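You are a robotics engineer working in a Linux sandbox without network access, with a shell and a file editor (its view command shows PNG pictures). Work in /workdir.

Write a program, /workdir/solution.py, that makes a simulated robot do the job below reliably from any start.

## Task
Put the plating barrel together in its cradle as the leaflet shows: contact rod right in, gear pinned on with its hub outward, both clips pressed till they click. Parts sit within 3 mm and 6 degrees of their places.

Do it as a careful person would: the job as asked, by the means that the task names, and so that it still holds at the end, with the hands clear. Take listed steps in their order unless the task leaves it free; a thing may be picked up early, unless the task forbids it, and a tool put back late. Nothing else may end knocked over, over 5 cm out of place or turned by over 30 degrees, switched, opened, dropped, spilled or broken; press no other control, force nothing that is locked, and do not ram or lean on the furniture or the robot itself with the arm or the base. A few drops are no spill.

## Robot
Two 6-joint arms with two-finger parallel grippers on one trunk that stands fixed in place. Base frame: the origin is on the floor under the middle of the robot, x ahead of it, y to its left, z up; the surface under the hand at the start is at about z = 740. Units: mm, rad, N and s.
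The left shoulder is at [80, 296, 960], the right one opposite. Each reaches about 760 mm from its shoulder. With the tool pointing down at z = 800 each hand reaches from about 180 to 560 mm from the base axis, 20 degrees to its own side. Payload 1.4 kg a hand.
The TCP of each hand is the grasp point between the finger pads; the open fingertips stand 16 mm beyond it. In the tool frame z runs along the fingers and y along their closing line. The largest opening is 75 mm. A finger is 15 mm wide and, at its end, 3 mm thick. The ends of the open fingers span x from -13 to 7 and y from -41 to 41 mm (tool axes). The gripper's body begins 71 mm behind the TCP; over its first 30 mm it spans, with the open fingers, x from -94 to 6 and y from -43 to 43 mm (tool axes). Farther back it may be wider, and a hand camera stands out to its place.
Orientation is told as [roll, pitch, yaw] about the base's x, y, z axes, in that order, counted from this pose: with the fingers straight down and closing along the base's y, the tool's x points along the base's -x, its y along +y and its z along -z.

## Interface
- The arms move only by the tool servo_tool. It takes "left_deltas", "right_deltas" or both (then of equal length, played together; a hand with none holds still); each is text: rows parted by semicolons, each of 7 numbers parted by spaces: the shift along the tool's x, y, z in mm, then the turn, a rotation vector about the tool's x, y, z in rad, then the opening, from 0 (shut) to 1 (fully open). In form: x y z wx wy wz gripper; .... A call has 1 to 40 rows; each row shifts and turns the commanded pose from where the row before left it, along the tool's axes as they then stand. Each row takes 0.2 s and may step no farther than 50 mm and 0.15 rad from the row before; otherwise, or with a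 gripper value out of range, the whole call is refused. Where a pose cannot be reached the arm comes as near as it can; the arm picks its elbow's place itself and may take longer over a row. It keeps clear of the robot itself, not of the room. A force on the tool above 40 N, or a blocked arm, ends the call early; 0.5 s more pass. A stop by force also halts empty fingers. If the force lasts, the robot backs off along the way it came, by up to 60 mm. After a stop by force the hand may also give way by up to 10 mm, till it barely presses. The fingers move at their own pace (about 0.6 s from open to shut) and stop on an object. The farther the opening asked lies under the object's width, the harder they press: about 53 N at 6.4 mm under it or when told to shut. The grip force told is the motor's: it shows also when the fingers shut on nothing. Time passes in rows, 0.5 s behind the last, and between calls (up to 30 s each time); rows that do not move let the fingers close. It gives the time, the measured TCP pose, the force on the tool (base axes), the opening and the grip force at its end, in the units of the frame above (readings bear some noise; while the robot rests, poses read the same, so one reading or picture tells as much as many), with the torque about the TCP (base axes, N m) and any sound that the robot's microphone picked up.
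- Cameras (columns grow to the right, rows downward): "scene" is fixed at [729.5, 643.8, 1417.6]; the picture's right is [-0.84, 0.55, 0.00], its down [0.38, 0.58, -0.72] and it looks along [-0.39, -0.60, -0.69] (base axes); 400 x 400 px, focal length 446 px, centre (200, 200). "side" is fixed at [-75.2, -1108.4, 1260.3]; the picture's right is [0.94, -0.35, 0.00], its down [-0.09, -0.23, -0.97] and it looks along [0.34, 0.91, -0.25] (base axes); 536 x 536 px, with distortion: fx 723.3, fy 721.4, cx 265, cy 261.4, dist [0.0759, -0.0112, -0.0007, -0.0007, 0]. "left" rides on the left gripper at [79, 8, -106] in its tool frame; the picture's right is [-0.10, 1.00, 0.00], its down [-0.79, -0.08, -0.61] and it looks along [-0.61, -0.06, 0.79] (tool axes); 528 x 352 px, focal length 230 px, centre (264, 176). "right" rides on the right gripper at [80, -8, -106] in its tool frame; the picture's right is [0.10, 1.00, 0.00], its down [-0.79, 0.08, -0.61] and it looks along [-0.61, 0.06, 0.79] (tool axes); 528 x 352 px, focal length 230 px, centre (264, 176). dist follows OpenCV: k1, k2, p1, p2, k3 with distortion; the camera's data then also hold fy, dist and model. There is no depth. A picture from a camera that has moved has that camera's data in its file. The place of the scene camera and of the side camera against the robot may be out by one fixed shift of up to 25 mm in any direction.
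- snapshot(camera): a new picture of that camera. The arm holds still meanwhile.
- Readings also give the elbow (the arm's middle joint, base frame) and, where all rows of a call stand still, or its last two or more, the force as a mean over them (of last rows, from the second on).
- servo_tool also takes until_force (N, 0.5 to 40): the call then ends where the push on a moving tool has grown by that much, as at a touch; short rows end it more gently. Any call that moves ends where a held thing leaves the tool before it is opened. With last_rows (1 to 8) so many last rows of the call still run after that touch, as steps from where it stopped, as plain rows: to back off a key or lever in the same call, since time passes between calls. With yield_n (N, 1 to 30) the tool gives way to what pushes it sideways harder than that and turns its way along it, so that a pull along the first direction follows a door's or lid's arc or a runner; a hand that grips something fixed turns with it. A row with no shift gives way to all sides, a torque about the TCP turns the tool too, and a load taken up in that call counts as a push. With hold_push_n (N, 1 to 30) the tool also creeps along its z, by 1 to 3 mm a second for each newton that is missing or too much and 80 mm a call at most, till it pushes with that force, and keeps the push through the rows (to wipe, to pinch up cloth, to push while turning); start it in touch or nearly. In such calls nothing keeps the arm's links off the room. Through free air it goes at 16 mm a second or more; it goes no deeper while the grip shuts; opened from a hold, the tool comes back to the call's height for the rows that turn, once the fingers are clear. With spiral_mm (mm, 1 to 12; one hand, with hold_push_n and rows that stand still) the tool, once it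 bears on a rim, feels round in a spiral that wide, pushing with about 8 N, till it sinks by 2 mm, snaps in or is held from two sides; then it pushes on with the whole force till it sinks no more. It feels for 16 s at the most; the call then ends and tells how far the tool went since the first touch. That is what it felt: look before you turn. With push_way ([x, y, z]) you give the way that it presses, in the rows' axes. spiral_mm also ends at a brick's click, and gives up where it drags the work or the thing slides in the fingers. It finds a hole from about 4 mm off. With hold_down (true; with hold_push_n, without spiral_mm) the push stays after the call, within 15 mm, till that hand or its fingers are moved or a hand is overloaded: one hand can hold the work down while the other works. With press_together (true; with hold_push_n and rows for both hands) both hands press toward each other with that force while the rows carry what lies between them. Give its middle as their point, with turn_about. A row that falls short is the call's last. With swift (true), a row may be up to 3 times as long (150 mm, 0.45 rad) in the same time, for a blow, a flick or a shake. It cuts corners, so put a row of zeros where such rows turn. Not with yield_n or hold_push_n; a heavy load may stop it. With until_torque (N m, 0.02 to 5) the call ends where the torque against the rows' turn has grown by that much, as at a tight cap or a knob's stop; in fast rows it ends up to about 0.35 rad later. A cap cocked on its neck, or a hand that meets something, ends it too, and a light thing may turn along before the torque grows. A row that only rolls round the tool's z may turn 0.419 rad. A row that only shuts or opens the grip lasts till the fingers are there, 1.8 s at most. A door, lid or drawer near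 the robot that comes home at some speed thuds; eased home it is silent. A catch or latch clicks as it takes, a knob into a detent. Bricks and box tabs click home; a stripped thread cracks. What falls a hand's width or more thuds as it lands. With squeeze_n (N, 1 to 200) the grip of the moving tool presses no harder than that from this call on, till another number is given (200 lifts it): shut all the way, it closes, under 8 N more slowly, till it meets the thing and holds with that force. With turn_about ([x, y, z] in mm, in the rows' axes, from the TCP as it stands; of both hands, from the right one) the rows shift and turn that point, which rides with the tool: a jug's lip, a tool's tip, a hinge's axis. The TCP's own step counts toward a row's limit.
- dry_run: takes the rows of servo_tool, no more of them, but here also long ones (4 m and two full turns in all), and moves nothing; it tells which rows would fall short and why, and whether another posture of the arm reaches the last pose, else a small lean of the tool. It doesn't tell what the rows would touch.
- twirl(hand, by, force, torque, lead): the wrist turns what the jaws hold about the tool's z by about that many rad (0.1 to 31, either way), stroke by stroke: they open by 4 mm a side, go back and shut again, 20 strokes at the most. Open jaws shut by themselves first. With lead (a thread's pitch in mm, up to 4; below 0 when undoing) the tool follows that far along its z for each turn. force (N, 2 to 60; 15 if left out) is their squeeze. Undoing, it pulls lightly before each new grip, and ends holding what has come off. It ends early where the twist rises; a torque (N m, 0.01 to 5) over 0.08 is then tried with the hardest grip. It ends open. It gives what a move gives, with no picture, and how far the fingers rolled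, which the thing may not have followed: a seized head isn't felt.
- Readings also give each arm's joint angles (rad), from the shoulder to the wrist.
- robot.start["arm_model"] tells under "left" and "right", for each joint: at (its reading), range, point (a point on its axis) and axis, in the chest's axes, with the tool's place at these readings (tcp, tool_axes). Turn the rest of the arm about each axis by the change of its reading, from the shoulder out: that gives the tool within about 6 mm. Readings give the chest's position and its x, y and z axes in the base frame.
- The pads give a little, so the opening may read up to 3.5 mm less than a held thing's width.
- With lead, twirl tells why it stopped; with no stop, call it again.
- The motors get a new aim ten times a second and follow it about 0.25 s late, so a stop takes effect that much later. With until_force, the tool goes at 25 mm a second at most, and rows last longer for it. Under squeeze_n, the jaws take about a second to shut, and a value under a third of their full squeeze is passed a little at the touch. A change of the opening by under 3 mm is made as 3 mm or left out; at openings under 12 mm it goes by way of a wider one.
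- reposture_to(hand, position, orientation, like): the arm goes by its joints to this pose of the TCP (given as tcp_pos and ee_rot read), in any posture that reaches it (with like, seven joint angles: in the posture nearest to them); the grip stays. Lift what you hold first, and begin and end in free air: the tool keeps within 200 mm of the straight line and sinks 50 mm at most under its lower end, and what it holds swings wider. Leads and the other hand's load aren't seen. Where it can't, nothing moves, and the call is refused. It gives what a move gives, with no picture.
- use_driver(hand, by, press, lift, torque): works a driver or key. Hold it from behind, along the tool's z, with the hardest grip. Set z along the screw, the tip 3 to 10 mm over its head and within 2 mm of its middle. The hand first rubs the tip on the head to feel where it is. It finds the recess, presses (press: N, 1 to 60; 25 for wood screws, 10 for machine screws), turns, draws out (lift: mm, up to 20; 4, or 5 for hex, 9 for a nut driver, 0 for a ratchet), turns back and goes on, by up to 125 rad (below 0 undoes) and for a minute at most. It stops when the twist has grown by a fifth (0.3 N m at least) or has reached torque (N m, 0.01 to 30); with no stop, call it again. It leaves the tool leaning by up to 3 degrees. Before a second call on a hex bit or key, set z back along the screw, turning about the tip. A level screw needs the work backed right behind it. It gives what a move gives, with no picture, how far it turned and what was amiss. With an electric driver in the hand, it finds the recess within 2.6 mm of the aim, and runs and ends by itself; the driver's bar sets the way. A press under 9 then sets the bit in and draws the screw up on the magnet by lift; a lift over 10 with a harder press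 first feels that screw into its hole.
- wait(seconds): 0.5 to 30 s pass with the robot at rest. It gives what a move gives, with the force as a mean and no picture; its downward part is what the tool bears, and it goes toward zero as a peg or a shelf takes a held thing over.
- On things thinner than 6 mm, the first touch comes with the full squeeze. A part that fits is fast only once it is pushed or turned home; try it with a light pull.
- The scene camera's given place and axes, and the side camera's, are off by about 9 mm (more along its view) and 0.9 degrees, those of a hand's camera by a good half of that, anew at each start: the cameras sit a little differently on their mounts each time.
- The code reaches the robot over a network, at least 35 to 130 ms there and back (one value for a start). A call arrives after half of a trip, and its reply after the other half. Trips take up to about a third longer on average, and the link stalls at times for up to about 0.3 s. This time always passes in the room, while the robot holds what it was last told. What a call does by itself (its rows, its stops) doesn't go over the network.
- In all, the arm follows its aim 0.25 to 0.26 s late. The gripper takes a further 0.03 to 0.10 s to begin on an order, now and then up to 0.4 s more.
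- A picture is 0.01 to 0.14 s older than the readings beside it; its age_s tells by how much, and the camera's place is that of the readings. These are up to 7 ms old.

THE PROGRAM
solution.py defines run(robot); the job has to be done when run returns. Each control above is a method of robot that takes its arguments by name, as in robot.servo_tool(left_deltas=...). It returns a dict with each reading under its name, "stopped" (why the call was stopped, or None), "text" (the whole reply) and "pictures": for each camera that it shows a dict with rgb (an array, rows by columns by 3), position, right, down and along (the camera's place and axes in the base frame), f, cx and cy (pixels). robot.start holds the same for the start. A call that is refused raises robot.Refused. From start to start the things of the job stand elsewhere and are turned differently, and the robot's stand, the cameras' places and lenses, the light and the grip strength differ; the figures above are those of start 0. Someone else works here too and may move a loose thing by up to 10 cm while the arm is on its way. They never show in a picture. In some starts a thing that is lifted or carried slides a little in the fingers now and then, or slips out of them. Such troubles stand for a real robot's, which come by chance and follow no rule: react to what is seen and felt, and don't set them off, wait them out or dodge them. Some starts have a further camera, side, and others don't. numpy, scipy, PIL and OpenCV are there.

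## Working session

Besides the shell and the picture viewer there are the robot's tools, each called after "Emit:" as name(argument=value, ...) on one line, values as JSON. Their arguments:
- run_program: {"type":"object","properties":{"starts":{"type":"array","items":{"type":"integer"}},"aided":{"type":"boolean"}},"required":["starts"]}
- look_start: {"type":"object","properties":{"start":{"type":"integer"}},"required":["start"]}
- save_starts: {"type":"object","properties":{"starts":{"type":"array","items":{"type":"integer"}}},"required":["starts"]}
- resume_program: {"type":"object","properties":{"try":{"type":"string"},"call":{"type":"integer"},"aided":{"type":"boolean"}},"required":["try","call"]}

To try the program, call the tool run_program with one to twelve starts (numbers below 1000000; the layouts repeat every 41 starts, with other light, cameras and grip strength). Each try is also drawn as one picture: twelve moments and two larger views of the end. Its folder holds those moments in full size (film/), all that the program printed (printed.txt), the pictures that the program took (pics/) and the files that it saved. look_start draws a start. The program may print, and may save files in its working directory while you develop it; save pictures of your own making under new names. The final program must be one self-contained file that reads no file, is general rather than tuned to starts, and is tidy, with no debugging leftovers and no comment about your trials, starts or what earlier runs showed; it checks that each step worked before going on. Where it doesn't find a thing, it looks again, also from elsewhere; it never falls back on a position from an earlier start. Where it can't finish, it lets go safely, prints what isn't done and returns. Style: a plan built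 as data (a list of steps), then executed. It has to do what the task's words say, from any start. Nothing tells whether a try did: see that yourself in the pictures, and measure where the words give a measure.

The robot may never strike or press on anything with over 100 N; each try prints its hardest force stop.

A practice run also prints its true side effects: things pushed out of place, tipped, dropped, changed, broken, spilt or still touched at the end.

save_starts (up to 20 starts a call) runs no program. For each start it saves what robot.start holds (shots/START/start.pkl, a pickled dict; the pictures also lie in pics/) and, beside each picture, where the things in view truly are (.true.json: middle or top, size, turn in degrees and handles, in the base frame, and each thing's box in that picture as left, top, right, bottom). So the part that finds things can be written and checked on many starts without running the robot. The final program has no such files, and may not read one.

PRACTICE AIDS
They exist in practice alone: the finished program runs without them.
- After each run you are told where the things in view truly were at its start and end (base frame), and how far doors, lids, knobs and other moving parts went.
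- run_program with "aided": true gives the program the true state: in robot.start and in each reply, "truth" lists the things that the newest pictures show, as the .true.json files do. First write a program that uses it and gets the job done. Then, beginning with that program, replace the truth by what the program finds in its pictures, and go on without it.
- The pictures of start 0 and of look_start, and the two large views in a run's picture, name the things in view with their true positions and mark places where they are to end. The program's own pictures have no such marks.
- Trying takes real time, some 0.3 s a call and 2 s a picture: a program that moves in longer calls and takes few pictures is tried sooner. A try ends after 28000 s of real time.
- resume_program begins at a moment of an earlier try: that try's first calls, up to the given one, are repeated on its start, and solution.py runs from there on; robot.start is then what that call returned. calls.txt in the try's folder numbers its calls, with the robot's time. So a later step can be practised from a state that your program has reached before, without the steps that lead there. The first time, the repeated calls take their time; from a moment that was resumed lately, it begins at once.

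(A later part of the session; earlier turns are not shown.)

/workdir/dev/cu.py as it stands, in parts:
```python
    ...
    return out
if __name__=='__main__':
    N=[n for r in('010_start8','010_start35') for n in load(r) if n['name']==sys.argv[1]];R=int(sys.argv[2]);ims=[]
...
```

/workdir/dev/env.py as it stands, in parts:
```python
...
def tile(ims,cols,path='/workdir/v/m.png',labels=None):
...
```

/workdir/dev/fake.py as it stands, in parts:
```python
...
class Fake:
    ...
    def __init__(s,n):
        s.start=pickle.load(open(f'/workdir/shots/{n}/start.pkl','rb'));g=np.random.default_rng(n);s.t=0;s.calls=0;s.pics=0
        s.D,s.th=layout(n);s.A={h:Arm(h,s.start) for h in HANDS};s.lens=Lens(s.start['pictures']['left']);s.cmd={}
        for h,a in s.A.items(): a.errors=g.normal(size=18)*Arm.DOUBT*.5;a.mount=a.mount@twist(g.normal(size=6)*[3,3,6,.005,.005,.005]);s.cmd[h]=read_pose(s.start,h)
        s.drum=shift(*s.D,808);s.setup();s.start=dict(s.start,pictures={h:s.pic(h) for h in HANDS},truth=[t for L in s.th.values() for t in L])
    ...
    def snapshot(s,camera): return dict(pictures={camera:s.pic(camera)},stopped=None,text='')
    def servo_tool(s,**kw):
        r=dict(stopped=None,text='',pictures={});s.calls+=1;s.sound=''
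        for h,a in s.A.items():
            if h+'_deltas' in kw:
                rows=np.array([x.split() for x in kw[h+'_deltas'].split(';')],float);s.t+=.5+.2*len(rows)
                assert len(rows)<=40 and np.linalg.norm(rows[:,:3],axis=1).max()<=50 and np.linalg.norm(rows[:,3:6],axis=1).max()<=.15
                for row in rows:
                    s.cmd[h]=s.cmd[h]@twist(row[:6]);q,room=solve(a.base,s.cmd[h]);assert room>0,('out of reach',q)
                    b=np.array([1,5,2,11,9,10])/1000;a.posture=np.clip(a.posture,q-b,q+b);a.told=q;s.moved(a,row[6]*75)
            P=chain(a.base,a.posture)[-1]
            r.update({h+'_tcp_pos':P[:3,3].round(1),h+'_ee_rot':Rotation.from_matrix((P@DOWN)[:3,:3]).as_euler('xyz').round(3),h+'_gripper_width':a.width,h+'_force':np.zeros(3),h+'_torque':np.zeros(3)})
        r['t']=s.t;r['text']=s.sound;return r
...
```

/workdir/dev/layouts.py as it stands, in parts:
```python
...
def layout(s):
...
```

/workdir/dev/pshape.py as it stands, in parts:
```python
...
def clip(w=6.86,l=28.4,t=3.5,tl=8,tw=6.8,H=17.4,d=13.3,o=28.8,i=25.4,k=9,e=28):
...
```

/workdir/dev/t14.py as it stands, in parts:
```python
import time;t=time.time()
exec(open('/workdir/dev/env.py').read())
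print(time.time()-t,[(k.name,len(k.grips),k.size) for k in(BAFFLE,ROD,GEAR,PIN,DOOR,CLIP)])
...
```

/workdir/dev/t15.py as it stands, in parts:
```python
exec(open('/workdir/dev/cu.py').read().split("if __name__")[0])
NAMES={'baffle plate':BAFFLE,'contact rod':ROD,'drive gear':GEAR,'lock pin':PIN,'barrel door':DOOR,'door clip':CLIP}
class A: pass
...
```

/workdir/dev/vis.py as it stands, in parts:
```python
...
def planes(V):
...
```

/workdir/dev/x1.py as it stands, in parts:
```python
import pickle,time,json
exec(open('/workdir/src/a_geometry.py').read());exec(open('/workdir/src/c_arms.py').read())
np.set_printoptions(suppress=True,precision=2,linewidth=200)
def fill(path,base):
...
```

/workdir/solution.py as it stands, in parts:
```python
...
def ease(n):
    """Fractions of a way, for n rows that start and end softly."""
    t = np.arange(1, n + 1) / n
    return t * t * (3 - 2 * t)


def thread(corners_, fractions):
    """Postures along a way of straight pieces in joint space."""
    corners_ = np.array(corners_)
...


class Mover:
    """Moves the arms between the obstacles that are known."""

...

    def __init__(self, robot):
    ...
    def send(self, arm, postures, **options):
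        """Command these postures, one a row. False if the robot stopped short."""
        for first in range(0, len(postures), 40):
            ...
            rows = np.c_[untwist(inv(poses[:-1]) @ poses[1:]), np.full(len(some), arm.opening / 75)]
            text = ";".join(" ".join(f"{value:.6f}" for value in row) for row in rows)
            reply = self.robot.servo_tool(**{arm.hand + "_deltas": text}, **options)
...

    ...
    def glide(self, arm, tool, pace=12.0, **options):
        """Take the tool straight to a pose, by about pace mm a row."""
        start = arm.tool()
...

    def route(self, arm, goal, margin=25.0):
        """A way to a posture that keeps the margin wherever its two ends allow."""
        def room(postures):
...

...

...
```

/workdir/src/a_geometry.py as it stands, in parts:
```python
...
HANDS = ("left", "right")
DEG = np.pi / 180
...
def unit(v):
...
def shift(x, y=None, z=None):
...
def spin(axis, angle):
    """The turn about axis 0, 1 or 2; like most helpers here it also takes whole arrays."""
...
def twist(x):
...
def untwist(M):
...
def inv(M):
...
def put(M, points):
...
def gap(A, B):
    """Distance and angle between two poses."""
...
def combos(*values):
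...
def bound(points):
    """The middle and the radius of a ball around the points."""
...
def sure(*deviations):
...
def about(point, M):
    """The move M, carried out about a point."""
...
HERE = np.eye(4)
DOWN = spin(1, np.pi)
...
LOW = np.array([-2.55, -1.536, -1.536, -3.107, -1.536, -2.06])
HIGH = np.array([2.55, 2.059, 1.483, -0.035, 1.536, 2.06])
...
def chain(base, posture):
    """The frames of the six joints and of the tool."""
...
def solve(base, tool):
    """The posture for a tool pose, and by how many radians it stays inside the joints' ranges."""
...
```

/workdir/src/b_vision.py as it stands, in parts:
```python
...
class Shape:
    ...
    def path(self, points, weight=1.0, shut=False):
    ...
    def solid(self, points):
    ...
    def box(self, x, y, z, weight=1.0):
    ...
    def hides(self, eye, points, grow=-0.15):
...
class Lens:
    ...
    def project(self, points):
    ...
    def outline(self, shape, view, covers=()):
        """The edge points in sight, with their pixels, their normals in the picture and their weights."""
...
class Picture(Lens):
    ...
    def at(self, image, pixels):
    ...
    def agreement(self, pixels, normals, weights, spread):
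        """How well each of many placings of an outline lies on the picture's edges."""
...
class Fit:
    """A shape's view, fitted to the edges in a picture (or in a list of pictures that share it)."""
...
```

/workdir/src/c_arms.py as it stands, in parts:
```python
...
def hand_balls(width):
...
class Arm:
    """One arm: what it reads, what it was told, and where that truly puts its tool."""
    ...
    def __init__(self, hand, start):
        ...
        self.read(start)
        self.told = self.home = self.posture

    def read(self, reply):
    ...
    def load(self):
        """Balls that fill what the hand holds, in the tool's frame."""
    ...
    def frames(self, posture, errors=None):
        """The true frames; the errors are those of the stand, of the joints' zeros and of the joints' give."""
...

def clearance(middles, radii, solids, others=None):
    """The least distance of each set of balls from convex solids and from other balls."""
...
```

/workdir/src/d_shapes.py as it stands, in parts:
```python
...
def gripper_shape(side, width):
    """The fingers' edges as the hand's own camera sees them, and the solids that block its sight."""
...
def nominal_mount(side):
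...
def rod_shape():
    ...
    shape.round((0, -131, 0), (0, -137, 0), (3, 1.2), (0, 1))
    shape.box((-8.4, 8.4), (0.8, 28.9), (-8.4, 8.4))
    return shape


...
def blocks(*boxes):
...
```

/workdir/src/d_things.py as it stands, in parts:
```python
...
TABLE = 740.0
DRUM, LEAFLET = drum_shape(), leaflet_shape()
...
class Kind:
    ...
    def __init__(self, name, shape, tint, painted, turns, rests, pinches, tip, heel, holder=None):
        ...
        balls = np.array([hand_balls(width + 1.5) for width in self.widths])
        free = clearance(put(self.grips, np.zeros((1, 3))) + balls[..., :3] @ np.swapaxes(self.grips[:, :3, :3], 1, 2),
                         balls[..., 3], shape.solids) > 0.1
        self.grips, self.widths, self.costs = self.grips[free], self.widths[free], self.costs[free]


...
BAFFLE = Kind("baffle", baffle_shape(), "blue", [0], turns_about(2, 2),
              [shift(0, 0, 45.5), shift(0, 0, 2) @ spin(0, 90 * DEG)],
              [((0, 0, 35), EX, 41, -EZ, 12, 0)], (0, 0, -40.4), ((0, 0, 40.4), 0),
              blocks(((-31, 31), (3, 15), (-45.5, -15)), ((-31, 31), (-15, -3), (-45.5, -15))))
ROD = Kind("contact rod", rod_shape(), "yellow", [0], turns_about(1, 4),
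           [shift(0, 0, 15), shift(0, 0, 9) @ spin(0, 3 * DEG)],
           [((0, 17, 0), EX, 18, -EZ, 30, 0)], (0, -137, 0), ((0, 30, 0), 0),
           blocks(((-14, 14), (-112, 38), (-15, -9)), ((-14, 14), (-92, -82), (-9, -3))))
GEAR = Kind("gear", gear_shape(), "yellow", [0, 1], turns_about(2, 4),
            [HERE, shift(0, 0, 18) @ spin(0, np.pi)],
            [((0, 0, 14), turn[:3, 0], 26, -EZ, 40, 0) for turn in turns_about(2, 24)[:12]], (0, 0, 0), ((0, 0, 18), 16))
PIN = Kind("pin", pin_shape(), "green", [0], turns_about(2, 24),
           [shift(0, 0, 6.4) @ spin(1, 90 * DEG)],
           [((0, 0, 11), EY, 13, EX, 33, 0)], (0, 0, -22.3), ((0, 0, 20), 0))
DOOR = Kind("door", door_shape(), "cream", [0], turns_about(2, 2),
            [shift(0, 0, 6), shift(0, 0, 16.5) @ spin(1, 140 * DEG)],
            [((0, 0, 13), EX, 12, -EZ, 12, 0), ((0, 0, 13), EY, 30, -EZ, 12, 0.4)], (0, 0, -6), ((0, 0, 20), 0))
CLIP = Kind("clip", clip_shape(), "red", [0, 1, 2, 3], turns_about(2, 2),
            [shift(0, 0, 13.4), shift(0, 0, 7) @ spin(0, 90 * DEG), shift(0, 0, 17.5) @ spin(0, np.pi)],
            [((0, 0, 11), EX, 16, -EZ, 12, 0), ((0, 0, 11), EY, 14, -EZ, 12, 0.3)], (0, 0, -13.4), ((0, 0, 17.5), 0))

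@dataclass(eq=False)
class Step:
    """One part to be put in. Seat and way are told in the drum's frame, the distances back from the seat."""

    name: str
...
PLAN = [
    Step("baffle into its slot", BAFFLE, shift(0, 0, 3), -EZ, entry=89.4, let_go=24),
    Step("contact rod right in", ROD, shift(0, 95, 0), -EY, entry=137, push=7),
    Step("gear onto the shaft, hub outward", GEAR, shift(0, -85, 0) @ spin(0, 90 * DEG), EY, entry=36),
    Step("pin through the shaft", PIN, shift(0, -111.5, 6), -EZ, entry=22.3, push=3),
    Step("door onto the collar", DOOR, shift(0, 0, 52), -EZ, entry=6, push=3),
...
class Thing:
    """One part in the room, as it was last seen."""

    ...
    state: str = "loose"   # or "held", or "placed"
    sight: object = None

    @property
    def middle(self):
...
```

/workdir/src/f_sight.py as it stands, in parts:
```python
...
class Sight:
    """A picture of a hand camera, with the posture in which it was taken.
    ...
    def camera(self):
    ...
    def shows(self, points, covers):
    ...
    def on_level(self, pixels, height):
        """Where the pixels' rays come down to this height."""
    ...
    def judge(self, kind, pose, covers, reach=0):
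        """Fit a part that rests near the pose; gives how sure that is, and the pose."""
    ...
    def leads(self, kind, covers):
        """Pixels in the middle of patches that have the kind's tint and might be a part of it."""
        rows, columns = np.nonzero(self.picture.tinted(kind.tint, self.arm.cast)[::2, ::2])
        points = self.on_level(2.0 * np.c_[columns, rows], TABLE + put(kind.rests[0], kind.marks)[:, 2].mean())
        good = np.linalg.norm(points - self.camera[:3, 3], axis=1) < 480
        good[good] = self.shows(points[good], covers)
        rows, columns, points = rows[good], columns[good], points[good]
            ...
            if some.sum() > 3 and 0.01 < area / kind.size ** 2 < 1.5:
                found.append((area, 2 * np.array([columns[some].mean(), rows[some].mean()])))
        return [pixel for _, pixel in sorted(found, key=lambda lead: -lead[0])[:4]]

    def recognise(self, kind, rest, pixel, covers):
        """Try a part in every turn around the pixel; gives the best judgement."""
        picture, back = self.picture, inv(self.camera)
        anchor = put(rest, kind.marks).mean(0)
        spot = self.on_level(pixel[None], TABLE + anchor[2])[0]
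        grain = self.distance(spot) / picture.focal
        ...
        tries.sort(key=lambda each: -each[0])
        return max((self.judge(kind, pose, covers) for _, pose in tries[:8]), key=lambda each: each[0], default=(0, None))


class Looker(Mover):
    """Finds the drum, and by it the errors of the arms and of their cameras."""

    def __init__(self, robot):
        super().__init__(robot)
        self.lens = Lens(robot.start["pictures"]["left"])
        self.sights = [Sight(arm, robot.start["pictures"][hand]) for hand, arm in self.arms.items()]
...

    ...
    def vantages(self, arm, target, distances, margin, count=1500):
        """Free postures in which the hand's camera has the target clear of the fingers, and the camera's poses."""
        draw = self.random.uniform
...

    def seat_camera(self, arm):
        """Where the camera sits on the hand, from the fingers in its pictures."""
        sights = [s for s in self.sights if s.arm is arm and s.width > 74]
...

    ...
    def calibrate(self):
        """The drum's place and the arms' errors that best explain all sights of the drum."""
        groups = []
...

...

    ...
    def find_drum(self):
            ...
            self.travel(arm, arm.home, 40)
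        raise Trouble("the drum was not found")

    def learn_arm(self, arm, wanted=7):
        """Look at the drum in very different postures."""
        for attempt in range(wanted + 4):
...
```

```bash
cd /workdir; python - <<'E'
s=open('src/c_arms.py').read()
a=s.index('def clearance')
s=s[:a]+'''def clearance(middles, radii, obstacles, enough=60.0):
    """The least distance of each set of balls from obstacles: (shape, pose, growth) each."""
    points, radii = middles.reshape(-1, 3), np.broadcast_to(radii, middles.shape[:-1]).ravel()
    least = np.full(len(points), enough)
    for shape, pose, grow in obstacles:
        ball = bound(np.vstack(shape.hulls))
        near = np.flatnonzero(np.linalg.norm(points - put(pose, ball[:3]), axis=1) - radii < ball[3] + enough)
        local = put(inv(pose), points[near]).T
        distance = np.min([(planes[:, :3] @ local + planes[:, 3:]).max(0) for planes in shape.solids], 0)
        least[near] = np.minimum(least[near], distance - radii[near] - grow)
    return least.reshape(middles.shape[:-1]).min(-1)
'''
s=s.replace('''        self.told = self.home = self.posture
''','''        self.told = self.posture
        self.park = np.array([0.45 * self.side, -0.35, -0.1, -0.95, 0, 0])
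''')
open('src/c_arms.py','w').write(s)
s=open('src/d_things.py').read()
a=s.index('        free = clearance');b=s.index('        self.grips, self.widths, self.costs = self.grips[free]')
s=s[:a]+'''        free = clearance(put(self.grips, balls[..., :3]), balls[..., 3], [(shape, HERE, 0)]) > 0.1
'''+s[b:]
open('src/d_things.py','w').write(s)
s=open('src/d_shapes.py').read()
s=s.replace("shape.box((-8.4, 8.4), (0.8, 28.9), (-8.4, 8.4))","shape.box((-8.4, 8.4), (0.8, 28.9), (-8.4, 8.4), 1.5)")
open('src/d_shapes.py','w').write(s)
s=open('src/f_sight.py').read()
s=s[:s.index('class Looker')].rstrip()+'\n'
s=s.replace('''"""Pixels in the middle of patches that have the kind's tint and might be a part of it."""''','''"""The pixels of patches that have the kind's tint and might be a part of it."""''')
s=s.replace('''        good = np.linalg.norm(points - self.camera[:3, 3], axis=1) < 480
''','''        rays = points - self.camera[:3, 3]
        good = (np.linalg.norm(rays, axis=1) < 480) & (unit(rays)[:, 2] < -0.42)
''')
s=s.replace('''                found.append((area, 2 * np.array([columns[some].mean(), rows[some].mean()])))
        return [pixel for _, pixel in sorted(found, key=lambda lead: -lead[0])[:4]]
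''','''                found.append(2.0 * np.c_[columns[some], rows[some]])
        return sorted(found, key=len, reverse=True)[:4]

    def explains(self, kind, pose, patch):
        """The share of a patch that a part in this pose would fill."""
        grain = self.distance(pose[:3, 3]) / self.picture.focal
        back = inv(pose) @ self.camera
        return kind.shape.hides(back[:3, 3], put(back, 2000 * self.picture.rays(patch)), 2 * grain).mean()
''')
s=s.replace('''rest, pixel, covers):
        """Try a part in every turn around the pixel; gives the best judgement."""''','''rest, patch, covers):
        """Try a part in every turn around a patch; gives the best judgement."""''').replace("self.on_level(pixel[None],","self.on_level(patch.mean(0)[None],")
s=s.replace('''        return max((self.judge(kind, pose, covers) for _, pose in tries[:8]), key=lambda each: each[0], default=(0, None))
''','''        judged = [self.judge(kind, pose, covers) for _, pose in tries[:8]]
        return max(((mark * min(1, self.explains(kind, pose, patch) / 0.9) ** 2, pose) for mark, pose in judged),
                   key=lambda each: each[0], default=(0, None))
''')
open('src/f_sight.py','w').write(s)
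E
cat > src/e_motion.py <<'E'


# ---------------------------------------------------------------- moving

class Trouble(Exception):
    """A move or a step did not come off."""


def ease(n):
    """Fractions of a way, for n rows that start and end softly."""
    t = np.arange(1, n + 1) / n
    return t * t * (3 - 2 * t)


def thread(stations, fractions):
    """Postures along a way of straight pieces in joint space."""
    stations = np.array(stations)
    lengths = np.linalg.norm(np.diff(stations, axis=0) * [3, 3, 2.5, 1.5, 1.3, 1], axis=1) + 1e-9
    ends = np.r_[0, np.cumsum(lengths)]
    return np.stack([np.interp(fractions * ends[-1], ends, column) for column in stations.T], -1)


class Mover:
    """Moves the arms between the obstacles that are known."""

    def __init__(self, robot):
        self.robot = robot
        self.arms = {hand: Arm(hand, robot.start) for hand in HANDS}
        self.random = np.random.default_rng(0)
        self.things = [Thing(step.kind) for step in PLAN]
        self.fixtures = {"robot": (blocks(((-70, 175), (-440, 440), (790, 850)), ((-110, 10), (-60, 60), (790, 1700))), HERE)}
        self.heard = ""

    def other(self, arm):
        return self.arms["right" if arm.hand == "left" else "left"]

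    def obstacles(self, but=()):
        fixed = [(shape, pose, 0) for name, (shape, pose) in self.fixtures.items() if name not in but]
        return fixed + [(thing.kind.shape, thing.pose, 3 * (thing.state == "loose")) for thing in self.things
                        if thing.pose is not None and thing.state != "held" and thing not in but]

    def room(self, arm, postures, width, load=None, but=(), alone=False):
        """How far the arm stays from everything. Only the fingers and their load may come down to the table."""
        middles, radii = arm.balls(postures, width, load)
        least = clearance(middles, radii, self.obstacles(but))
        if "table" not in but:
            least = np.minimum(least, (middles[..., 2] - radii - TABLE - 20 * (radii > 6.5)).min(-1))
        if not alone:
            other = self.other(arm)
            centres, sizes = other.balls(other.posture, other.opening, other.load)
            for k in np.flatnonzero((sizes > 15) | (np.arange(len(sizes)) % 9 == 0)):
                distance = np.linalg.norm(middles - centres[k], axis=-1) - radii
                least = np.minimum(least, distance.min(-1) - max(sizes[k], 20))
        return least

    def send(self, arm, postures, **options):
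        """Command these postures, one a row."""
        for first in range(0, len(postures), 40):
            some = postures[first:first + 40]
            poses = chain(arm.base, np.vstack([arm.told, some]))[-1]
            rows = np.c_[untwist(inv(poses[:-1]) @ poses[1:]), np.full(len(some), arm.opening / 75)]
            text = ";".join(" ".join(f"{value:.6f}" for value in row) for row in rows)
            reply = self.robot.servo_tool(**{arm.hand + "_deltas": text}, **options)
            for each in self.arms.values():
                each.read(reply)
            self.heard += reply["text"]
            if reply["stopped"] or "out of reach" in reply["text"]:
                arm.told, arm.trim = arm.posture, np.zeros(6)
                raise Trouble(f"the {arm.hand} arm stopped short ({reply['stopped'] or 'out of reach'})")
            arm.told = some[-1]

    def follow(self, arm, postures, rest=2):
        told = np.vstack([arm.told, np.clip(postures + arm.trim, LOW + 0.01, HIGH - 0.01)])
        poses = chain(arm.base, told)[-1]
        far, turn = gap(poses[:-1], poses[1:])
        pieces = np.ceil(np.maximum(far / 44, turn / 0.135) + 1e-9).astype(int)
        rows = [a + (b - a) * (k + 1) / n for a, b, n in zip(told, told[1:], pieces) for k in range(n)]
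        self.send(arm, np.array(rows + rows[-1:] * rest))

    def glide(self, arm, tool, pace=10.0, rest=1):
        """Take the tool straight to a pose, by about pace mm a row."""
        start = arm.frames(arm.told - arm.trim)[-1]
        far, turn = gap(start, tool)
        way = start @ twist(np.outer(ease(2 + int(max(far, turn * 250) / pace)), untwist(inv(start) @ tool)))
        postures, reach = arm.reach(way)
        if reach.min() < 0.012:
            raise Trouble(f"the {arm.hand} arm cannot reach there")
        self.follow(arm, postures, rest)

    def correct(self, arm, tool, point, free=np.zeros(3)):
        """Trim the command by what the readings miss of a pose, above all at a point of the tool; gives that miss."""
        now = arm.tool()
        miss = put(tool, point) - put(now, point)
        miss -= free * (miss @ free)
        turn = untwist(inv(now) @ tool) * [0, 0, 0, 0.4, 0.4, 0.4]
        wanted = shift(0.7 * miss) @ now @ about(point, twist(turn))
        arm.trim = np.clip(arm.trim + arm.reach(wanted)[0] - arm.posture, -0.04, 0.04)
        return np.linalg.norm(miss)

    def aim(self, arm, tool, point=np.zeros(3), within=0.8, tries=4):
        """Glide to a pose and work off the joints' lag."""
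        self.glide(arm, tool)
        for _ in range(tries):
            if np.linalg.norm(put(tool, point) - put(arm.tool(), point)) < within:
                break
            self.correct(arm, tool, point)
            self.glide(arm, tool, rest=0)

    def route(self, arm, goal, margin):
        """A way to a posture that keeps the margin wherever its two ends allow."""
        def room(postures):
            return self.room(arm, postures, max(arm.opening, arm.width), arm.load)

        ends = np.array([arm.posture, goal])
        tools = arm.frames(ends)[-1]
        at_ends = np.minimum(room(ends), margin) - 2
        lifted = []
        for end, tool in zip(ends, tools):
            postures, reach = arm.reach(shift(0, 0, np.arange(0, 200, 30)) @ tool)
            lifted.append([end] + [p for p, r in zip(postures[1:], reach[1:]) if r > 0.05])
        for attempt in range(400):
            if attempt < 7:
                via = [some[min(attempt, len(some) - 1)] for some in lifted]
            else:
                first, last = (some[self.random.integers(len(some))] for some in lifted)
                high = [p + self.random.normal(size=6) * min(0.5, 0.004 * attempt) for p in (first, last)]
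                for posture, tuck in zip(high, self.random.uniform(0, min(1, attempt / 60), 2)):
                    posture[1:4] += tuck * (np.array([-0.2, 0.0, -0.8]) - posture[1:4])
                via = [first, *np.clip(high, LOW + 0.08, HIGH - 0.08), last]
            way = [ends[0], *via, goal]
            postures = thread(way, np.linspace(0, 1, 70))
            distance, turn = gap(arm.frames(postures)[-1][:, None], tools)
            allowed = (at_ends + 0.12 * np.maximum(distance, 100 * turn)).min(1).clip(max=margin)
            if (postures[:, 2] > -1.25).all() and (room(postures) >= allowed * (1 if attempt < 200 else 0.6) - 0.5).all():
                return way
        raise Trouble(f"no free way for the {arm.hand} arm")

    def travel(self, arm, goal, margin=22.0):
        way = self.route(arm, goal, margin)
        poses = chain(arm.base, thread(way, np.linspace(0, 1, 41)))[-1]
        far, turn = gap(poses[:-1], poses[1:])
        arm.trim = np.zeros(6)
        self.follow(arm, thread(way, ease(3 + int(np.maximum(far / 32, turn / 0.11).sum()))))

    def park(self, arm):
        if np.abs(arm.posture - arm.park).max() > 0.1:
            self.travel(arm, arm.park)

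    def grip(self, arm, opening, **options):
        arm.opening = float(np.clip(opening, 0, 75))
        self.send(arm, np.array([arm.told] * 2), **options)
E
cat > src/g_look.py <<'E'


class Looker(Mover):
    """Finds the drum, by it the errors of the arms and of their cameras, and then the loose parts."""

    def __init__(self, robot):
        super().__init__(robot)
        self.sights = [Sight(arm, robot.start["pictures"][hand]) for hand, arm in self.arms.items()]
        self.drum = None
        unknown = blocks(((200, 1200), (-900, 900), (TABLE, TABLE + 130)))
        unknown.solid([(x, y, z) for x, z in ((510, TABLE), (1200, TABLE), (1200, 1660)) for y in (-900, 900)])
        self.fixtures["unknown"] = (unknown, HERE)

    def snap(self, arm):
        return Sight(arm, self.robot.snapshot(camera=arm.hand)["pictures"][arm.hand])

    def in_the_way(self, but=()):
        """The things that are known well enough to count as covers."""
        fixed = [each for name, each in self.fixtures.items() if name not in ("robot", "unknown", *but)]
        return fixed + [(thing.kind.shape, thing.pose) for thing in self.things
                        if thing.trust > 0.3 and thing.state != "held" and thing not in but]

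    def vantages(self, arm, target, distances, margin, count=1500):
        """Free postures in which the hand's camera has the target clear of the fingers, and the camera's poses."""
        draw = self.random.uniform
        turns = (spin(2, draw(-np.pi, np.pi, count)) @ spin(0, self.random.normal(0, 0.35, count))
                 @ spin(1, draw(-0.9, 0.7, count)) @ DOWN @ arm.mount)
        rays = unit(np.c_[draw(-0.25, 0.25, count), draw(-0.42, -0.2, count), np.ones(count)])
        turns[:, :3, 3] = target
        cameras = turns @ shift(-rays * draw(*distances, (count, 1)))
        postures, reach = arm.reach(cameras @ inv(arm.mount))
        good = (reach > 0.12) & (postures[:, 2] > -1.1)
        good[good] = self.room(arm, postures[good], 75, alone=True) > margin
        return postures[good], cameras[good]

    def take(self, arm):
        """Make way for this arm."""
        self.park(self.other(arm))

    def look_at(self, target, distances, steep=0.9, but=()):
        """Bring a camera to where it looks down on the target, and take a picture."""
        choices = []
        for arm in self.arms.values():
            postures, cameras = self.vantages(arm, target, distances, 24)
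            down = unit(cameras[:, :3, 3] - target)[:, 2]
            merits = (self.random.normal(0, 0.04, len(down)) - np.abs(down - steep) - 0.06 * np.abs(postures - arm.posture).max(1)
                      + 0.1 * arm.side * np.tanh((target[1] - self.drum[1, 3]) / 100))
            for k in np.argsort(-merits)[:25]:
                eye = cameras[k, :3, 3]
                if not any(shape.hides(put(inv(pose), eye), put(inv(pose), target[None]))[0]
                           for shape, pose in self.in_the_way(but)):
                    choices.append((merits[k], arm, postures[k]))
                    break
        if not choices:
            return None
        _, arm, posture = max(choices, key=lambda choice: choice[0])
        self.take(arm)
        arm.opening = 75
        self.travel(arm, posture)
        return self.snap(arm)

    # ---- the drum and the arms' errors

    def seat_camera(self, arm):
        """Where the camera sits on the hand, from the fingers in its pictures."""
        pictures = [s.picture for s in self.sights if s.arm is arm and s.width > 74]
        edges = gripper_shape(arm.side, 75)
        edges.solids = []
        nominal = inv(nominal_mount(arm.side))
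        moves = shift(*combos(np.arange(-12, 12.1, 1.5), np.arange(-12, 12.1, 1.5), np.arange(-21, 22, 3)))
        guesses = [inv(arm.mount)] + pictures[-1].search(edges, nominal, moves, keep=2)
        fits = [Fit(edges, pictures, (), guess, nominal, sure(8, 8, 8, 0.008, 0.008, 0.008), (2.5, 1.5, 1, 0.7, 0.5))
                for guess in guesses]
        arm.mount = inv(max(fits, key=lambda fit: fit.quality).pose)

    def spot_drum(self, sight, places, reach):
        prior = sure(*[reach] * 3, *[reach / 600] * 3)
        fit = max((sight.fit(DRUM, place, sight.covers(), prior, reach, (4, 2.5, 1.5, 1, 0.7, 0.5)) for place in places),
                  key=lambda fit: fit.quality * min(1, fit.amount / 100))
        if fit.quality > 0.37 and fit.amount > 100:
            sight.drum = fit
        return sight.drum

    def calibrate(self):
        """The drum's place and the arms' errors that best explain all sights of the drum."""
        groups = []
        for arm in self.arms.values():
            seen = [s for s in self.sights if s.arm is arm and s.drum]
            spread = [np.linalg.inv(s.drum.information + sure(*[9] * 3, *[0.05] * 3))
                      + np.diag(np.square([0.4] * 3 + [0.002] * 3)) for s in seen]
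            groups.append((arm, np.array([s.posture for s in seen]), np.array([s.drum.pose for s in seen]), spread))

        def unpack(x):
            return shift(x[36], x[37], TABLE + 68) @ spin(2, x[38]), x[:36].reshape(2, 18) * Arm.DOUBT

        def misses(x):
            drum, errors = unpack(x)
            out = [x[:36]]
            for (arm, postures, views, spread), e in zip(groups, errors):
                if len(views):
                    miss = untwist(inv(arm.frames(postures, e)[-1] @ arm.mount @ views) @ drum)
                    out.append(np.linalg.solve(np.linalg.cholesky(spread), miss[..., None]).ravel())
            return np.concatenate(out)

        guess = np.r_[np.concatenate([arm.errors / Arm.DOUBT for arm in self.arms.values()]), self.drum[:2, 3], 0]
        self.drum, errors = unpack(least_squares(misses, guess, loss="soft_l1", f_scale=2.5, x_scale="jac").x)
        for arm, e in zip(self.arms.values(), errors):
            arm.errors = e
        self.fixtures["drum"] = (DRUM, self.drum)

    def find_drum(self):
        middle = (490, 50, TABLE + 68)
        places = shift(*combos((-95, 0, 95), (-100, 0, 100), [0])) @ shift(middle)
        for attempt in range(6):
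            arm = self.arms[HANDS[attempt % 2]]
            postures, cameras = self.vantages(arm, middle, (340, 400), 40)
            steep = unit(cameras[:, :3, 3] - middle)[:, 2]
            self.take(arm)
            self.travel(arm, postures[np.argmax(steep - 0.15 * np.abs(postures - arm.posture).max(1))], 40)
            sight = self.snap(arm)
            self.sights.append(sight)
            self.seat_camera(arm)
            if self.spot_drum(sight, places, 60):
                self.drum = sight.camera @ sight.drum.pose
                self.calibrate()
                unknown = blocks(((-300, 600), (-900, 900), (-68, 22)))
                unknown.solid([(x, y, z) for x, z in ((130, -68), (325, 200), (600, 200), (600, -68)) for y in (-330, 330)])
                self.fixtures["unknown"] = (unknown, self.drum)
                return
        raise Trouble("the drum was not found")

    def learn_arm(self, arm, wanted=7):
        """Look at the drum in very different postures."""
        self.take(arm)
        for attempt in range(wanted + 5):
            seen = [s.posture for s in self.sights if s.arm is arm and s.drum]
            if len(seen) >= wanted:
                break
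            margin = 25 if len(seen) > 2 else 45
            postures, _ = self.vantages(arm, self.drum[:3, 3], (210, 330), margin)
            novelty = np.linalg.norm((postures[:, None] - np.array(seen or [arm.posture])) * [3, 2, 2, 1, 1.5, 0.7], axis=2)
            effort = np.abs(postures - arm.posture).max(1)
            self.travel(arm, postures[np.argmax(np.minimum(novelty.min(1), 2.2) * bool(seen) - 0.35 * effort)], margin)
            self.sights.append(self.snap(arm))
            if not seen:
                self.seat_camera(arm)
            if self.spot_drum(self.sights[-1], [self.drum], 20 if len(seen) > 2 else 45):
                self.calibrate()
        if len(seen) < 4:
            raise Trouble(f"the {arm.hand} camera did not show the drum")
        self.seat_camera(arm)
        self.calibrate()
        self.learn_cast(arm)

    def learn_cast(self, arm):
        """The chroma that this camera gives to the lit parts of the drum."""
        points, samples = put(self.drum, np.c_[tuple(combos(range(-21, 22, 7), range(-66, 67, 6), (0, 20, 45)))]), []
        for sight in self.sights:
            if sight.arm is arm and sight.drum:
                pixels = sight.picture.project(put(inv(sight.camera), points[sight.shows(points, sight.covers())]))
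                light = sight.picture.at(sight.picture.rgb, pixels).max(1)
                samples.append(sight.picture.at(sight.picture.chroma, pixels)[(light > np.median(light)) & (light < 245)])
        arm.cast = np.median(np.vstack(samples), 0)

    def find_leaflet(self):
        """The leaflet is only an obstacle. Without a clear sight of it, all the room behind the drum counts as one."""
        x, y, yaw = combos(np.arange(125, 200, 4), np.arange(-130, 131, 5), np.arange(-5, 6) * DEG)
        poses, marks, total = self.drum @ shift(x, y, -68) @ spin(2, yaw), 0, 0
        for sight in self.sights:
            back = inv(sight.camera)
            points, _, normals, weights = sight.picture.outline(LEAFLET, back @ poses[len(poses) // 2],
                                                                sight.covers(self.in_the_way()))
            if len(points) > 10:
                marks += weights.sum() * sight.picture.agreement(sight.picture.project(put(back @ poses, points)),
                                                                 normals, weights, 2.5)
                total += weights.sum()
        self.leaflet_mark = np.max(marks) / total
        self.fixtures["leaflet"] = (LEAFLET, poses[np.argmax(marks)])

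    # ---- the loose parts

    def on_table(self, point):
        x, y, _ = put(inv(self.drum), point)
        return -200 < x < 400 and -560 < y < 340

    def scan(self, sight, kinds):
        """Bring the places of the loose parts of these kinds up to date from one picture."""
        for kind in kinds:
            things = [thing for thing in self.things if thing.kind is kind and thing.state == "loose"]
            covers = sight.covers(self.in_the_way(things), 2.0) if things else None
            for thing in things:
                if thing.pose is not None and sight.distance(thing.middle) < 330:
                    mark, pose = sight.judge(kind, thing.pose, covers, 5)
                    if mark > 0.36:
                        self.note(thing, sight, mark, pose)
                    elif sight.shows(put(thing.pose, kind.marks), covers).mean() > 0.8:
                        thing.trust *= 0.4
            for patch in sight.leads(kind, covers) if things else ():
                if any(thing.sight is sight and thing.trust > 0.45 and sight.explains(kind, thing.pose, patch) > 0.6
                       for thing in things) or not self.on_table(sight.on_level(patch, TABLE + 10).mean(0)):
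                    continue
                mark, pose = sight.recognise(kind, kind.rests[0], patch, covers)
                for rest in kind.rests[1:] if mark < 0.42 else ():
                    other, lying = sight.recognise(kind, rest, patch, covers)
                    if other > 1.15 * mark:
                        mark, pose = other / 1.1, lying
                if mark > 0.28:
                    near = [thing for thing in things if thing.pose is not None
                            and np.linalg.norm(thing.middle - put(pose, kind.middle)) < 0.45 * kind.size]
                    self.note(min(near or things, key=lambda thing: thing.trust), sight, mark, pose, True)

    def note(self, thing, sight, mark, pose, rival=False):
        trust = mark * min(1, 240 / sight.distance(pose[:3, 3])) ** 0.5
        if trust > thing.trust * (1 if rival or thing.sight is sight else 0.85):
            thing.pose, thing.trust, thing.sight = pose, trust, sight
            kind = thing.kind
            if kind.holder and abs(pose[2, 3] - TABLE - kind.rests[0][2, 3]) < 3.5 and not thing.moved:
                self.fixtures[kind.name + " holder"] = (kind.holder, pose)

    def search(self, found, near=None, looks=14):
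        """Look over the table, first around the place given, till found() holds."""
        spots = put(self.drum, np.c_[tuple(combos(range(-165, 300, 25), range(-480, 320, 25), [-58]))])
        centre, width = (put(self.drum, (0, -50, 0)), (170, 270)) if near is None else (near, (110, 110))
        unseen = 1 / (1 + (((spots - centre)[:, :2] / width) ** 2).sum(1)) ** 2
        unseen[clearance(spots[:, None], 0, [(*self.fixtures[name], 0) for name in ("drum", "leaflet")]) < 8] = 0
        close = np.linalg.norm(spots[:, None] - spots, axis=2) < 110
        for _ in range(looks):
            if found():
                break
            best = np.argmax((close @ unseen) * (unseen > 0.3 * unseen.max()))
            sight = self.look_at(spots[best], (220, 300), 0.95)
            if sight is None:
                unseen[close[best]] *= 0.2
                continue
            self.scan(sight, KINDS)
            rays = spots - sight.camera[:3, 3]
            plain = (np.linalg.norm(rays, axis=1) < 380) & (unit(rays)[:, 2] < -0.6)
            unseen[plain & sight.shows(spots, sight.covers(self.in_the_way(), 6))] *= 0.12

    def survey(self):
        self.find_drum()
        for arm in self.arms.values():
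            self.learn_arm(arm)
        self.find_leaflet()
        self.search(lambda: all(thing.trust > 0.33 for thing in self.things), looks=9)
        del self.fixtures["unknown"]

    def locate(self, kind):
        """A loose part of this kind, freshly seen from close by."""
        things = [thing for thing in self.things if thing.kind is kind and thing.state == "loose"]
        for attempt in range(5):
            thing = max(things, key=lambda thing: thing.trust)
            if thing.trust < 0.25:
                self.search(lambda: max(each.trust for each in things) > 0.25, None if thing.pose is None else thing.middle)
                thing = max(things, key=lambda thing: thing.trust)
                if thing.trust < 0.25:
                    break
            reach = 120 + 0.5 * kind.size
            sight = self.look_at(thing.middle, (reach, reach + 50), 0.75 if kind is BAFFLE else 0.92, things)
            if sight:
                for each in things:
                    each.trust = min(each.trust, 0.33)
                self.scan(sight, [kind] + [other for other in KINDS if other is not kind])
                seen = [each for each in things if each.sight is sight and each.trust > 0.33]
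                if seen:
                    return max(seen, key=lambda each: each.trust)
            thing.trust *= 0.7
        raise Trouble(f"the {kind.name} was not found")
E
python - <<'E'
s=open('/workdir/src/d_things.py').read()
s=s.replace('''

@dataclass(eq=False)
class Step''','''KINDS = (GEAR, BAFFLE, DOOR, ROD, PIN, CLIP)


@dataclass(eq=False)
class Step''').replace('''    sight: object = None
''','''    sight: object = None
    moved: bool = False
''')
open('/workdir/src/d_things.py','w').write(s)
E
cat > src/h_plan.py <<'E'


# ---------------------------------------------------------------- choosing hands and grips

@dataclass(eq=False)
class Choice:
    merit: float
    arm: Arm
    grip: np.ndarray      # the tool's pose in the part's frame
    width: float
    goal: np.ndarray      # the part's pose: in the drum's frame for a seat, in the room's for the table


class Planner(Looker):
    LIFT = 42.0     # the height from which parts are approached, and to which they are lifted
    HOVER = 26.0    # the distance from the mouth to which they are carried
    SPARE = 15.0    # by so much the fingers are opened wider than a part

    def fitness(self, arm, ways, widths, but, close=()):
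        """How well the arm can go through each row of tool poses; minus infinity where it cannot."""
        postures, reach = arm.reach(ways)
        reach, merits = reach.min(1), np.full(len(ways), -np.inf)
        good = (reach > 0.07) & (np.abs(np.diff(postures, axis=1)).max((1, 2)) < 0.7) & (postures[..., 2].min(1) > -1.2)
        for width in np.unique(widths[good]):
            some = np.flatnonzero(good & (widths == width))
            some = some[self.room(arm, postures[some], width, but=but, alone=True).min(1) > 0.3]
            wide = self.room(arm, postures[some], width, but=(*but, *close), alone=True).min(1)
            merits[some] = 2 * np.minimum(reach[some], 0.3) + 0.1 * np.minimum(wide, 10)
        return merits

    def on_the_table(self, arm, thing, poses, grips):
        """The fitness of grips (by number) for taking the thing up from poses, or setting it down there."""
        tools = poses @ thing.kind.grips[grips]
        ways = shift(0, 0, np.array([0, 0.35, 1]) * self.LIFT) @ tools[:, None]
        return self.fitness(arm, ways, thing.kind.widths[grips] + self.SPARE, [thing], ["table", thing.kind.name + " holder"])

    def at_the_seat(self, arm, thing, step):
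        """For each grip the best fitness for putting the part in, and the seat's turn that gives it."""
        kind = thing.kind
        depths = np.array([step.let_go, (step.let_go + step.entry) / 2, step.entry + self.HOVER])
        seats = step.seat @ kind.turns
        usable = np.flatnonzero(kind.costs < 3.2)
        ways = self.drum @ shift(-np.outer(depths, step.way)) @ (seats[:, None] @ kind.grips[usable]).reshape(-1, 1, 4, 4)
        close = ["drum"] + [other for other in self.things if other.state == "placed"]
        merits = np.full((len(seats), len(kind.grips)), -np.inf)
        merits[:, usable] = self.fitness(arm, ways, np.tile(kind.widths[usable] + 7, len(seats)), [thing], close).reshape(len(seats), -1)
        return merits.max(0), seats[merits.argmax(0)]

    def choose(self, thing, step):
        """The best hand and grip to put the thing in; else to set it down where one will do. True for the former."""
        kind, every = thing.kind, np.arange(len(thing.kind.grips))
        options = [(arm, self.on_the_table(arm, thing, thing.pose, every) - kind.costs, *self.at_the_seat(arm, thing, step))
                   for arm in self.arms.values()]
        choices = []
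        for arm, taking, placing, seats in options:
            merits = taking + placing + self.random.normal(0, 0.02, len(every))
            k = merits.argmax()
            choices.append(Choice(merits[k], arm, kind.grips[k], kind.widths[k], seats[k]))
        direct = max(choices, key=lambda choice: choice.merit)
        if direct.merit > 0.3:
            return direct, True
        detour = self.detour(thing, options)
        if detour.merit > direct.merit + 0.8 and (thing.detours < 2 or direct.merit == -np.inf):
            return detour, False
        if direct.merit == -np.inf:
            raise Trouble(f"no hand can take the {kind.name}")
        return direct, True

    def free_places(self, thing, rest, count):
        """Poses on the table, in front of the drum or beside it, well away from other things."""
        draw = self.random.uniform
        poses = (self.drum @ shift(draw(-140, 100, count), draw(-300, 280, count), -68) @ spin(2, draw(-np.pi, np.pi, count))
                 @ shift(-put(rest, thing.kind.middle) * [1, 1, 0]) @ rest)
        balls = put(poses, thing.kind.balls[:, :3])
        inside = put(inv(self.drum), balls.reshape(-1, 3)).reshape(balls.shape)
        free = clearance(balls, 2.0, [each for each in self.obstacles([thing, "unknown"])]) > 22
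        return poses[free & (inside[..., 0].min(1) > -155) & (inside[..., 1].max(1) < 295)]

    def detour(self, thing, options):
        """A way to set the thing down elsewhere, so that it can be taken anew and put in."""
        kind, best = thing.kind, Choice(-np.inf, None, None, 0, None)

        def few(merits, rest, count):
            balls = hand_balls(30)
            lowest = (put(rest @ kind.grips, balls[:, :3])[..., 2] - balls[:, 3]).min(1)
            merits = np.where(lowest > 0.3, merits, -np.inf) + self.random.normal(0, 0.25, len(merits))
            return [k for k in np.argsort(-merits)[:count] if merits[k] > -np.inf]

        def best_for(arm, poses, grips, merits):
            pose, grip = combos(np.arange(len(poses)), np.array(grips, int))
            table = (self.on_the_table(arm, thing, poses[pose], grip) + merits[grip]).reshape(len(poses), -1)
            return table.max(1), np.array(grips)[table.argmax(1)]

        for rest in kind.rests[bool(kind.holder):]:
            poses = self.free_places(thing, rest, 260)
            again = np.full(len(poses), -np.inf)
            for arm, _, placing, _ in options:
                grips = few(placing - kind.costs, rest, 24)
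                if grips and len(poses):
                    again = np.maximum(again, best_for(arm, poses, grips, placing - kind.costs)[0])
            poses, again = poses[again > -np.inf], again[again > -np.inf]
            for arm, taking, _, _ in options:
                grips = few(taking, rest, 24)
                if grips and len(poses):
                    merits, grips = best_for(arm, poses, grips, taking)
                    merits = np.minimum(merits, again) + 0.2 * again
                    k = merits.argmax()
                    if merits[k] > best.merit:
                        best = Choice(merits[k], arm, kind.grips[grips[k]], kind.widths[grips[k]], poses[k])
        return best
E
sed -i 's/^    moved: bool = False$/    moved: bool = False\n    detours: int = 0/' src/d_things.py
cat > dev/t16.py <<'E'
exec(open('/workdir/dev/env.py').read())
sys.path.insert(0,'/workdir/dev');from layouts import layout
NAMES={'baffle plate':BAFFLE,'contact rod':ROD,'drive gear':GEAR,'lock pin':PIN,'barrel door':DOOR,'door clip':CLIP}
def truepose(name,t):
    k=NAMES[name];y=t['yaw']*DEG+{BAFFLE:np.pi/2,ROD:-np.pi/2,GEAR:0,PIN:np.pi/2,DOOR:np.pi/2,CLIP:np.pi/2}[k];r=k.rests[0]
    return shift(t['centre'][0],t['centre'][1],740)@spin(2,y)@shift(-put(r,k.middle)*[1,1,0])@r
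class Rb: pass
def world(n,cls):
    r=Rb();r.start=pickle.load(open(f'/workdir/shots/{n}/start.pkl','rb'));P=cls(r);D,th=layout(n);P.drum=shift(*D,808);P.fixtures['drum']=(DRUM,P.drum);del P.fixtures['unknown']
    P.fixtures['leaflet']=(LEAFLET,shift(D[0]+150,D[1]+60,740))
    th.setdefault('baffle plate',[dict(centre=D+[-120,130],yaw=-90)]);th.setdefault('contact rod',[dict(centre=D+[100,173.5],yaw=90)])
    for name,k in NAMES.items():
        for thing,t in zip([x for x in P.things if x.kind is k],th.get(name,[])):
            thing.pose=truepose(name,t);thing.trust=.5
            if k.holder: P.fixtures[k.name+' holder']=(k.holder,thing.pose)
    return P
if __name__=='__main__':
  for n in eval(sys.argv[1]):
    P=world(n,Planner);o=f'{n:2d} {P.drum[0,3]:.0f},{P.drum[1,3]:4.0f}';t0=time.time()
    for step,thing in zip(PLAN,P.things):
        for _ in range(3):
            try: c,direct=P.choose(thing,step)
            except Trouble: o+=' |FAIL';break
            T=thing.pose@c.grip;lean=np.degrees(np.arcsin(-T[2,0]));z=inv(c.grip)[2,3]
            o+=f' |{step.kind.name[0]} {c.arm.hand[0].upper()}{lean:3.0f} {c.merit:3.1f}'+('' if direct else '>')
            if direct: break
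            thing.pose=c.goal;thing.detours+=1
        thing.pose=P.drum@step.seat;thing.state='placed'
    print(o,'%.0fs'%(time.time()-t0),flush=True)
E
python dev/t16.py 'range(0,40,2)' > /tmp/a.txt & python dev/t16.py 'range(1,40,2)' > /tmp/b.txt; wait; cat /tmp/a.txt /tmp/b.txt | sort -n
```

```text
 0 495, 100 |b L 30 1.1 |FAIL |g R 42 0.8 |p R 30 1.0 |d L 12 1.6 |c L 18 1.6 |c L 36 1.1 13s
 1 495, 100 |b L 30 1.1 |FAIL |g R 42 0.8 |p R 30 1.4> |p R 36 1.7 |d L 12 1.8 |c R 36 0.8 |c R 18 2.2> |c L 12 1.8 24s
 2 445,   0 |b L 30 1.4 |c L 30 2.3 |g R 42 1.5 |p R 36 1.7 |d R 18 1.9 |c R 18 1.6 |c R 24 1.4 16s
 3 445, 100 |b L 12 1.7 |c L 18 2.0 |g R-30 -1.0 |p R 30 1.2> |p R 36 1.0 |d L 12 2.1 |c R 30 1.4 |c L 12 1.8 25s
 4 445, -50 |b R 24 1.5 |c L 30 2.3 |g R 42 1.7 |FAIL |d R 12 2.0 |c R 12 2.1 |c R 18 1.8 13s
 5 395,  50 |b L 18 1.8 |c L 30 2.2 |g R 42 1.4 |p R 36 1.1> |p R 36 1.6 |d R 18 1.8 |c R 18 1.8 |c R 24 1.6 20s
 6 395, 100 |b L 12 1.9 |c L 18 2.0 |g R-30 0.2 |p L  6 -0.1> |p L 30 2.0> |p R 30 1.7 |d L  6 2.1 |c L 12 1.9 |c L 12 1.8 31s
 7 445,   0 |b R 24 1.4 |c L 30 2.3 |g R 42 1.3 |p R 24 1.3> |p R 36 1.7 |d R 18 1.9 |c R 12 1.9 |c R 24 1.4 18s
 8 445,  50 |b L 18 1.5 |c L 30 2.2 |g R 42 1.1 |p R 36 1.7 |d L 18 1.8 |c L 18 1.5 |c R 36 1.1 13s
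 9 545,   0 |b R 60 0.5 |FAIL |g R 42 1.7 |FAIL |d R 36 0.7 |c R 48 0.4 |c R 42 0.4 8s
10 545, 100 |b L-48 0.6 |FAIL |g R 42 1.4 |FAIL |d L 24 1.2 |c L 30 0.9 |c R 18 1.7> |c L 18 1.4 14s
11 445,   0 |b R 24 1.4 |c L 30 2.3 |g R 42 1.7 |FAIL |d L 18 1.8 |c R 12 2.0 |c R 24 1.5 14s
12 395,   0 |b L 18 1.7 |c L 30 2.3 |g R 42 1.7 |FAIL |d L  6 1.9 |c R 12 1.7 |c R 18 1.8 19s
13 545, 100 |b L-48 0.6 |FAIL |g R 42 1.3 |p R 36 0.8 |d L 24 1.2 |c R 30 1.3> |c L 30 1.1 |c R 12 1.7> |c L 18 1.4 22s
14 495, -50 |b R 30 1.0 |FAIL |g R 42 1.3 |FAIL |d L 42 0.9 |c R 12 1.7 |c R 30 1.2 13s
15 495,  50 |b L 30 1.0 |FAIL |g R 42 1.5 |FAIL |d L 24 1.6 |c R 24 1.1 |c R 48 0.4 13s
16 395,   0 |b L 18 1.7 |c L 30 2.3 |g R 42 1.2 |p R 30 1.7> |p R 30 1.7 |d L 12 2.1 |c R  6 1.4 |c R 18 1.8 26s
17 495,   0 |b R 42 0.8 |FAIL |g R 42 1.7 |FAIL |d R 30 1.3 |c R 24 1.5 |c R 36 0.8 13s
18 395,   0 |b L 18 1.7 |c L 30 2.3 |g R 42 1.6 |p R 30 1.7> |p R 36 1.7 |d R  6 1.6 |c R 18 1.7 |c R 18 1.8 25s
19 495,   0 |b R 42 0.8 |FAIL |g R 42 1.8 |p R 30 1.6 |d R 42 0.0 |c R 24 1.5 |c L 36 0.8 13s
20 595,  50 |FAIL |FAIL |g R 42 1.7 |FAIL |d L 36 0.5 |c R 48 0.1 |c R 12 1.0> |c L 36 0.9 13s
21 395, 100 |b L 12 1.9 |c L 18 2.0 |FAIL |p R 18 1.5> |p R 36 1.7 |d L 12 2.0 |c R 18 1.8 |c L -0 1.6 28s
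22 445, 150 |b L  6 1.8 |c L 18 2.2 |g R-30 0.4 |FAIL |d L  6 2.1 |c L 18 1.7 |c L 24 1.3 17s
23 395,  50 |b L 18 1.8 |c L 30 2.2 |g R 42 1.4 |p L 30 2.1> |p R 36 1.7 |d L 24 1.6 |c R 12 1.7 |c R 24 1.6 21s
24 495,   0 |b R 42 0.8 |FAIL |g R 42 1.7 |FAIL |d R 30 1.3 |c R 24 1.5 |c R 36 0.8 13s
25 545,   0 |b R 60 0.5 |FAIL |g R 42 1.7 |FAIL |d R 36 0.7 |c R 30 1.0 |c R 42 0.4 12s
26 495,  50 |b L 36 1.0 |FAIL |g R 42 1.5 |p R 30 1.5> |p R 36 1.7 |d L 24 1.6 |c R 36 1.1 |c R 48 0.4 18s
27 395, 150 |b L  6 2.0 |c L 18 2.2 |g L 36 0.4> |g R-30 0.3 |p L 30 1.7> |p R 30 1.7 |d L  6 1.7 |c L 12 1.6 |c L 12 2.1 30s
28 495, 100 |b L 30 1.1 |FAIL |g R-18 -0.6 |FAIL |d L 12 1.8 |c L 30 1.0 |c L 42 0.6 14s
29 495,   0 |b R 42 0.8 |FAIL |g R 42 1.7 |p R 30 2.1> |p R 36 1.7 |d R 30 1.2 |c R 24 1.5 |c R 36 0.8 18s
30 395, 150 |b L  6 2.0 |c L 18 2.2 |g R-24 -0.2 |p R 30 2.1> |p R 30 1.7 |d L  6 2.1 |c L 12 1.7 |c L 30 1.4 25s
31 445, -50 |b R 24 1.5 |c L 30 2.3 |g R 42 1.7 |FAIL |d R 12 2.0 |c R 12 2.0 |c R 18 1.8 12s
32 495,  50 |b L 36 1.0 |FAIL |g R 42 1.5 |p R 30 2.0> |p R 36 1.7 |d L 24 1.6 |c R 36 1.1 |c L 36 1.0 17s
33 495,   0 |b R 42 0.8 |FAIL |g R 42 1.7 |p R 36 1.0 |d L 30 1.3 |c R 24 1.5 |c R 36 0.8 11s
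34 495,   0 |b R 42 0.8 |FAIL |g R 42 1.7 |p R 36 1.7 |d R 30 1.3 |c R 24 1.5 |c R 36 0.8 13s
35 445,   0 |b R 24 1.4 |c L 30 2.3 |g R 42 1.7 |FAIL |d L 18 1.9 |c R 12 2.0 |c R 24 1.5 16s
36 545, 100 |b L-48 0.6 |FAIL |g R 42 1.4 |FAIL |d R 18 1.5> |d L 24 1.2 |c R 42 0.3 |c L 18 1.4 14s
37 545,   0 |b R 60 0.5 |FAIL |g R 42 1.7 |p R 30 1.0 |d L 36 0.7 |c R 30 1.1 |c R 42 0.5 11s
38 445,   0 |b R 24 1.4 |c L 30 2.3 |g R 42 1.6 |p R 36 1.7 |d L 18 1.8 |c R 18 1.7 |c R 24 1.5 14s
39 445,  50 |b L 18 1.5 |c L 30 2.2 |g R 42 1.5 |p R 30 1.5 |d L 12 2.0 |c R 24 1.5 |c R 36 1.1 14s
```

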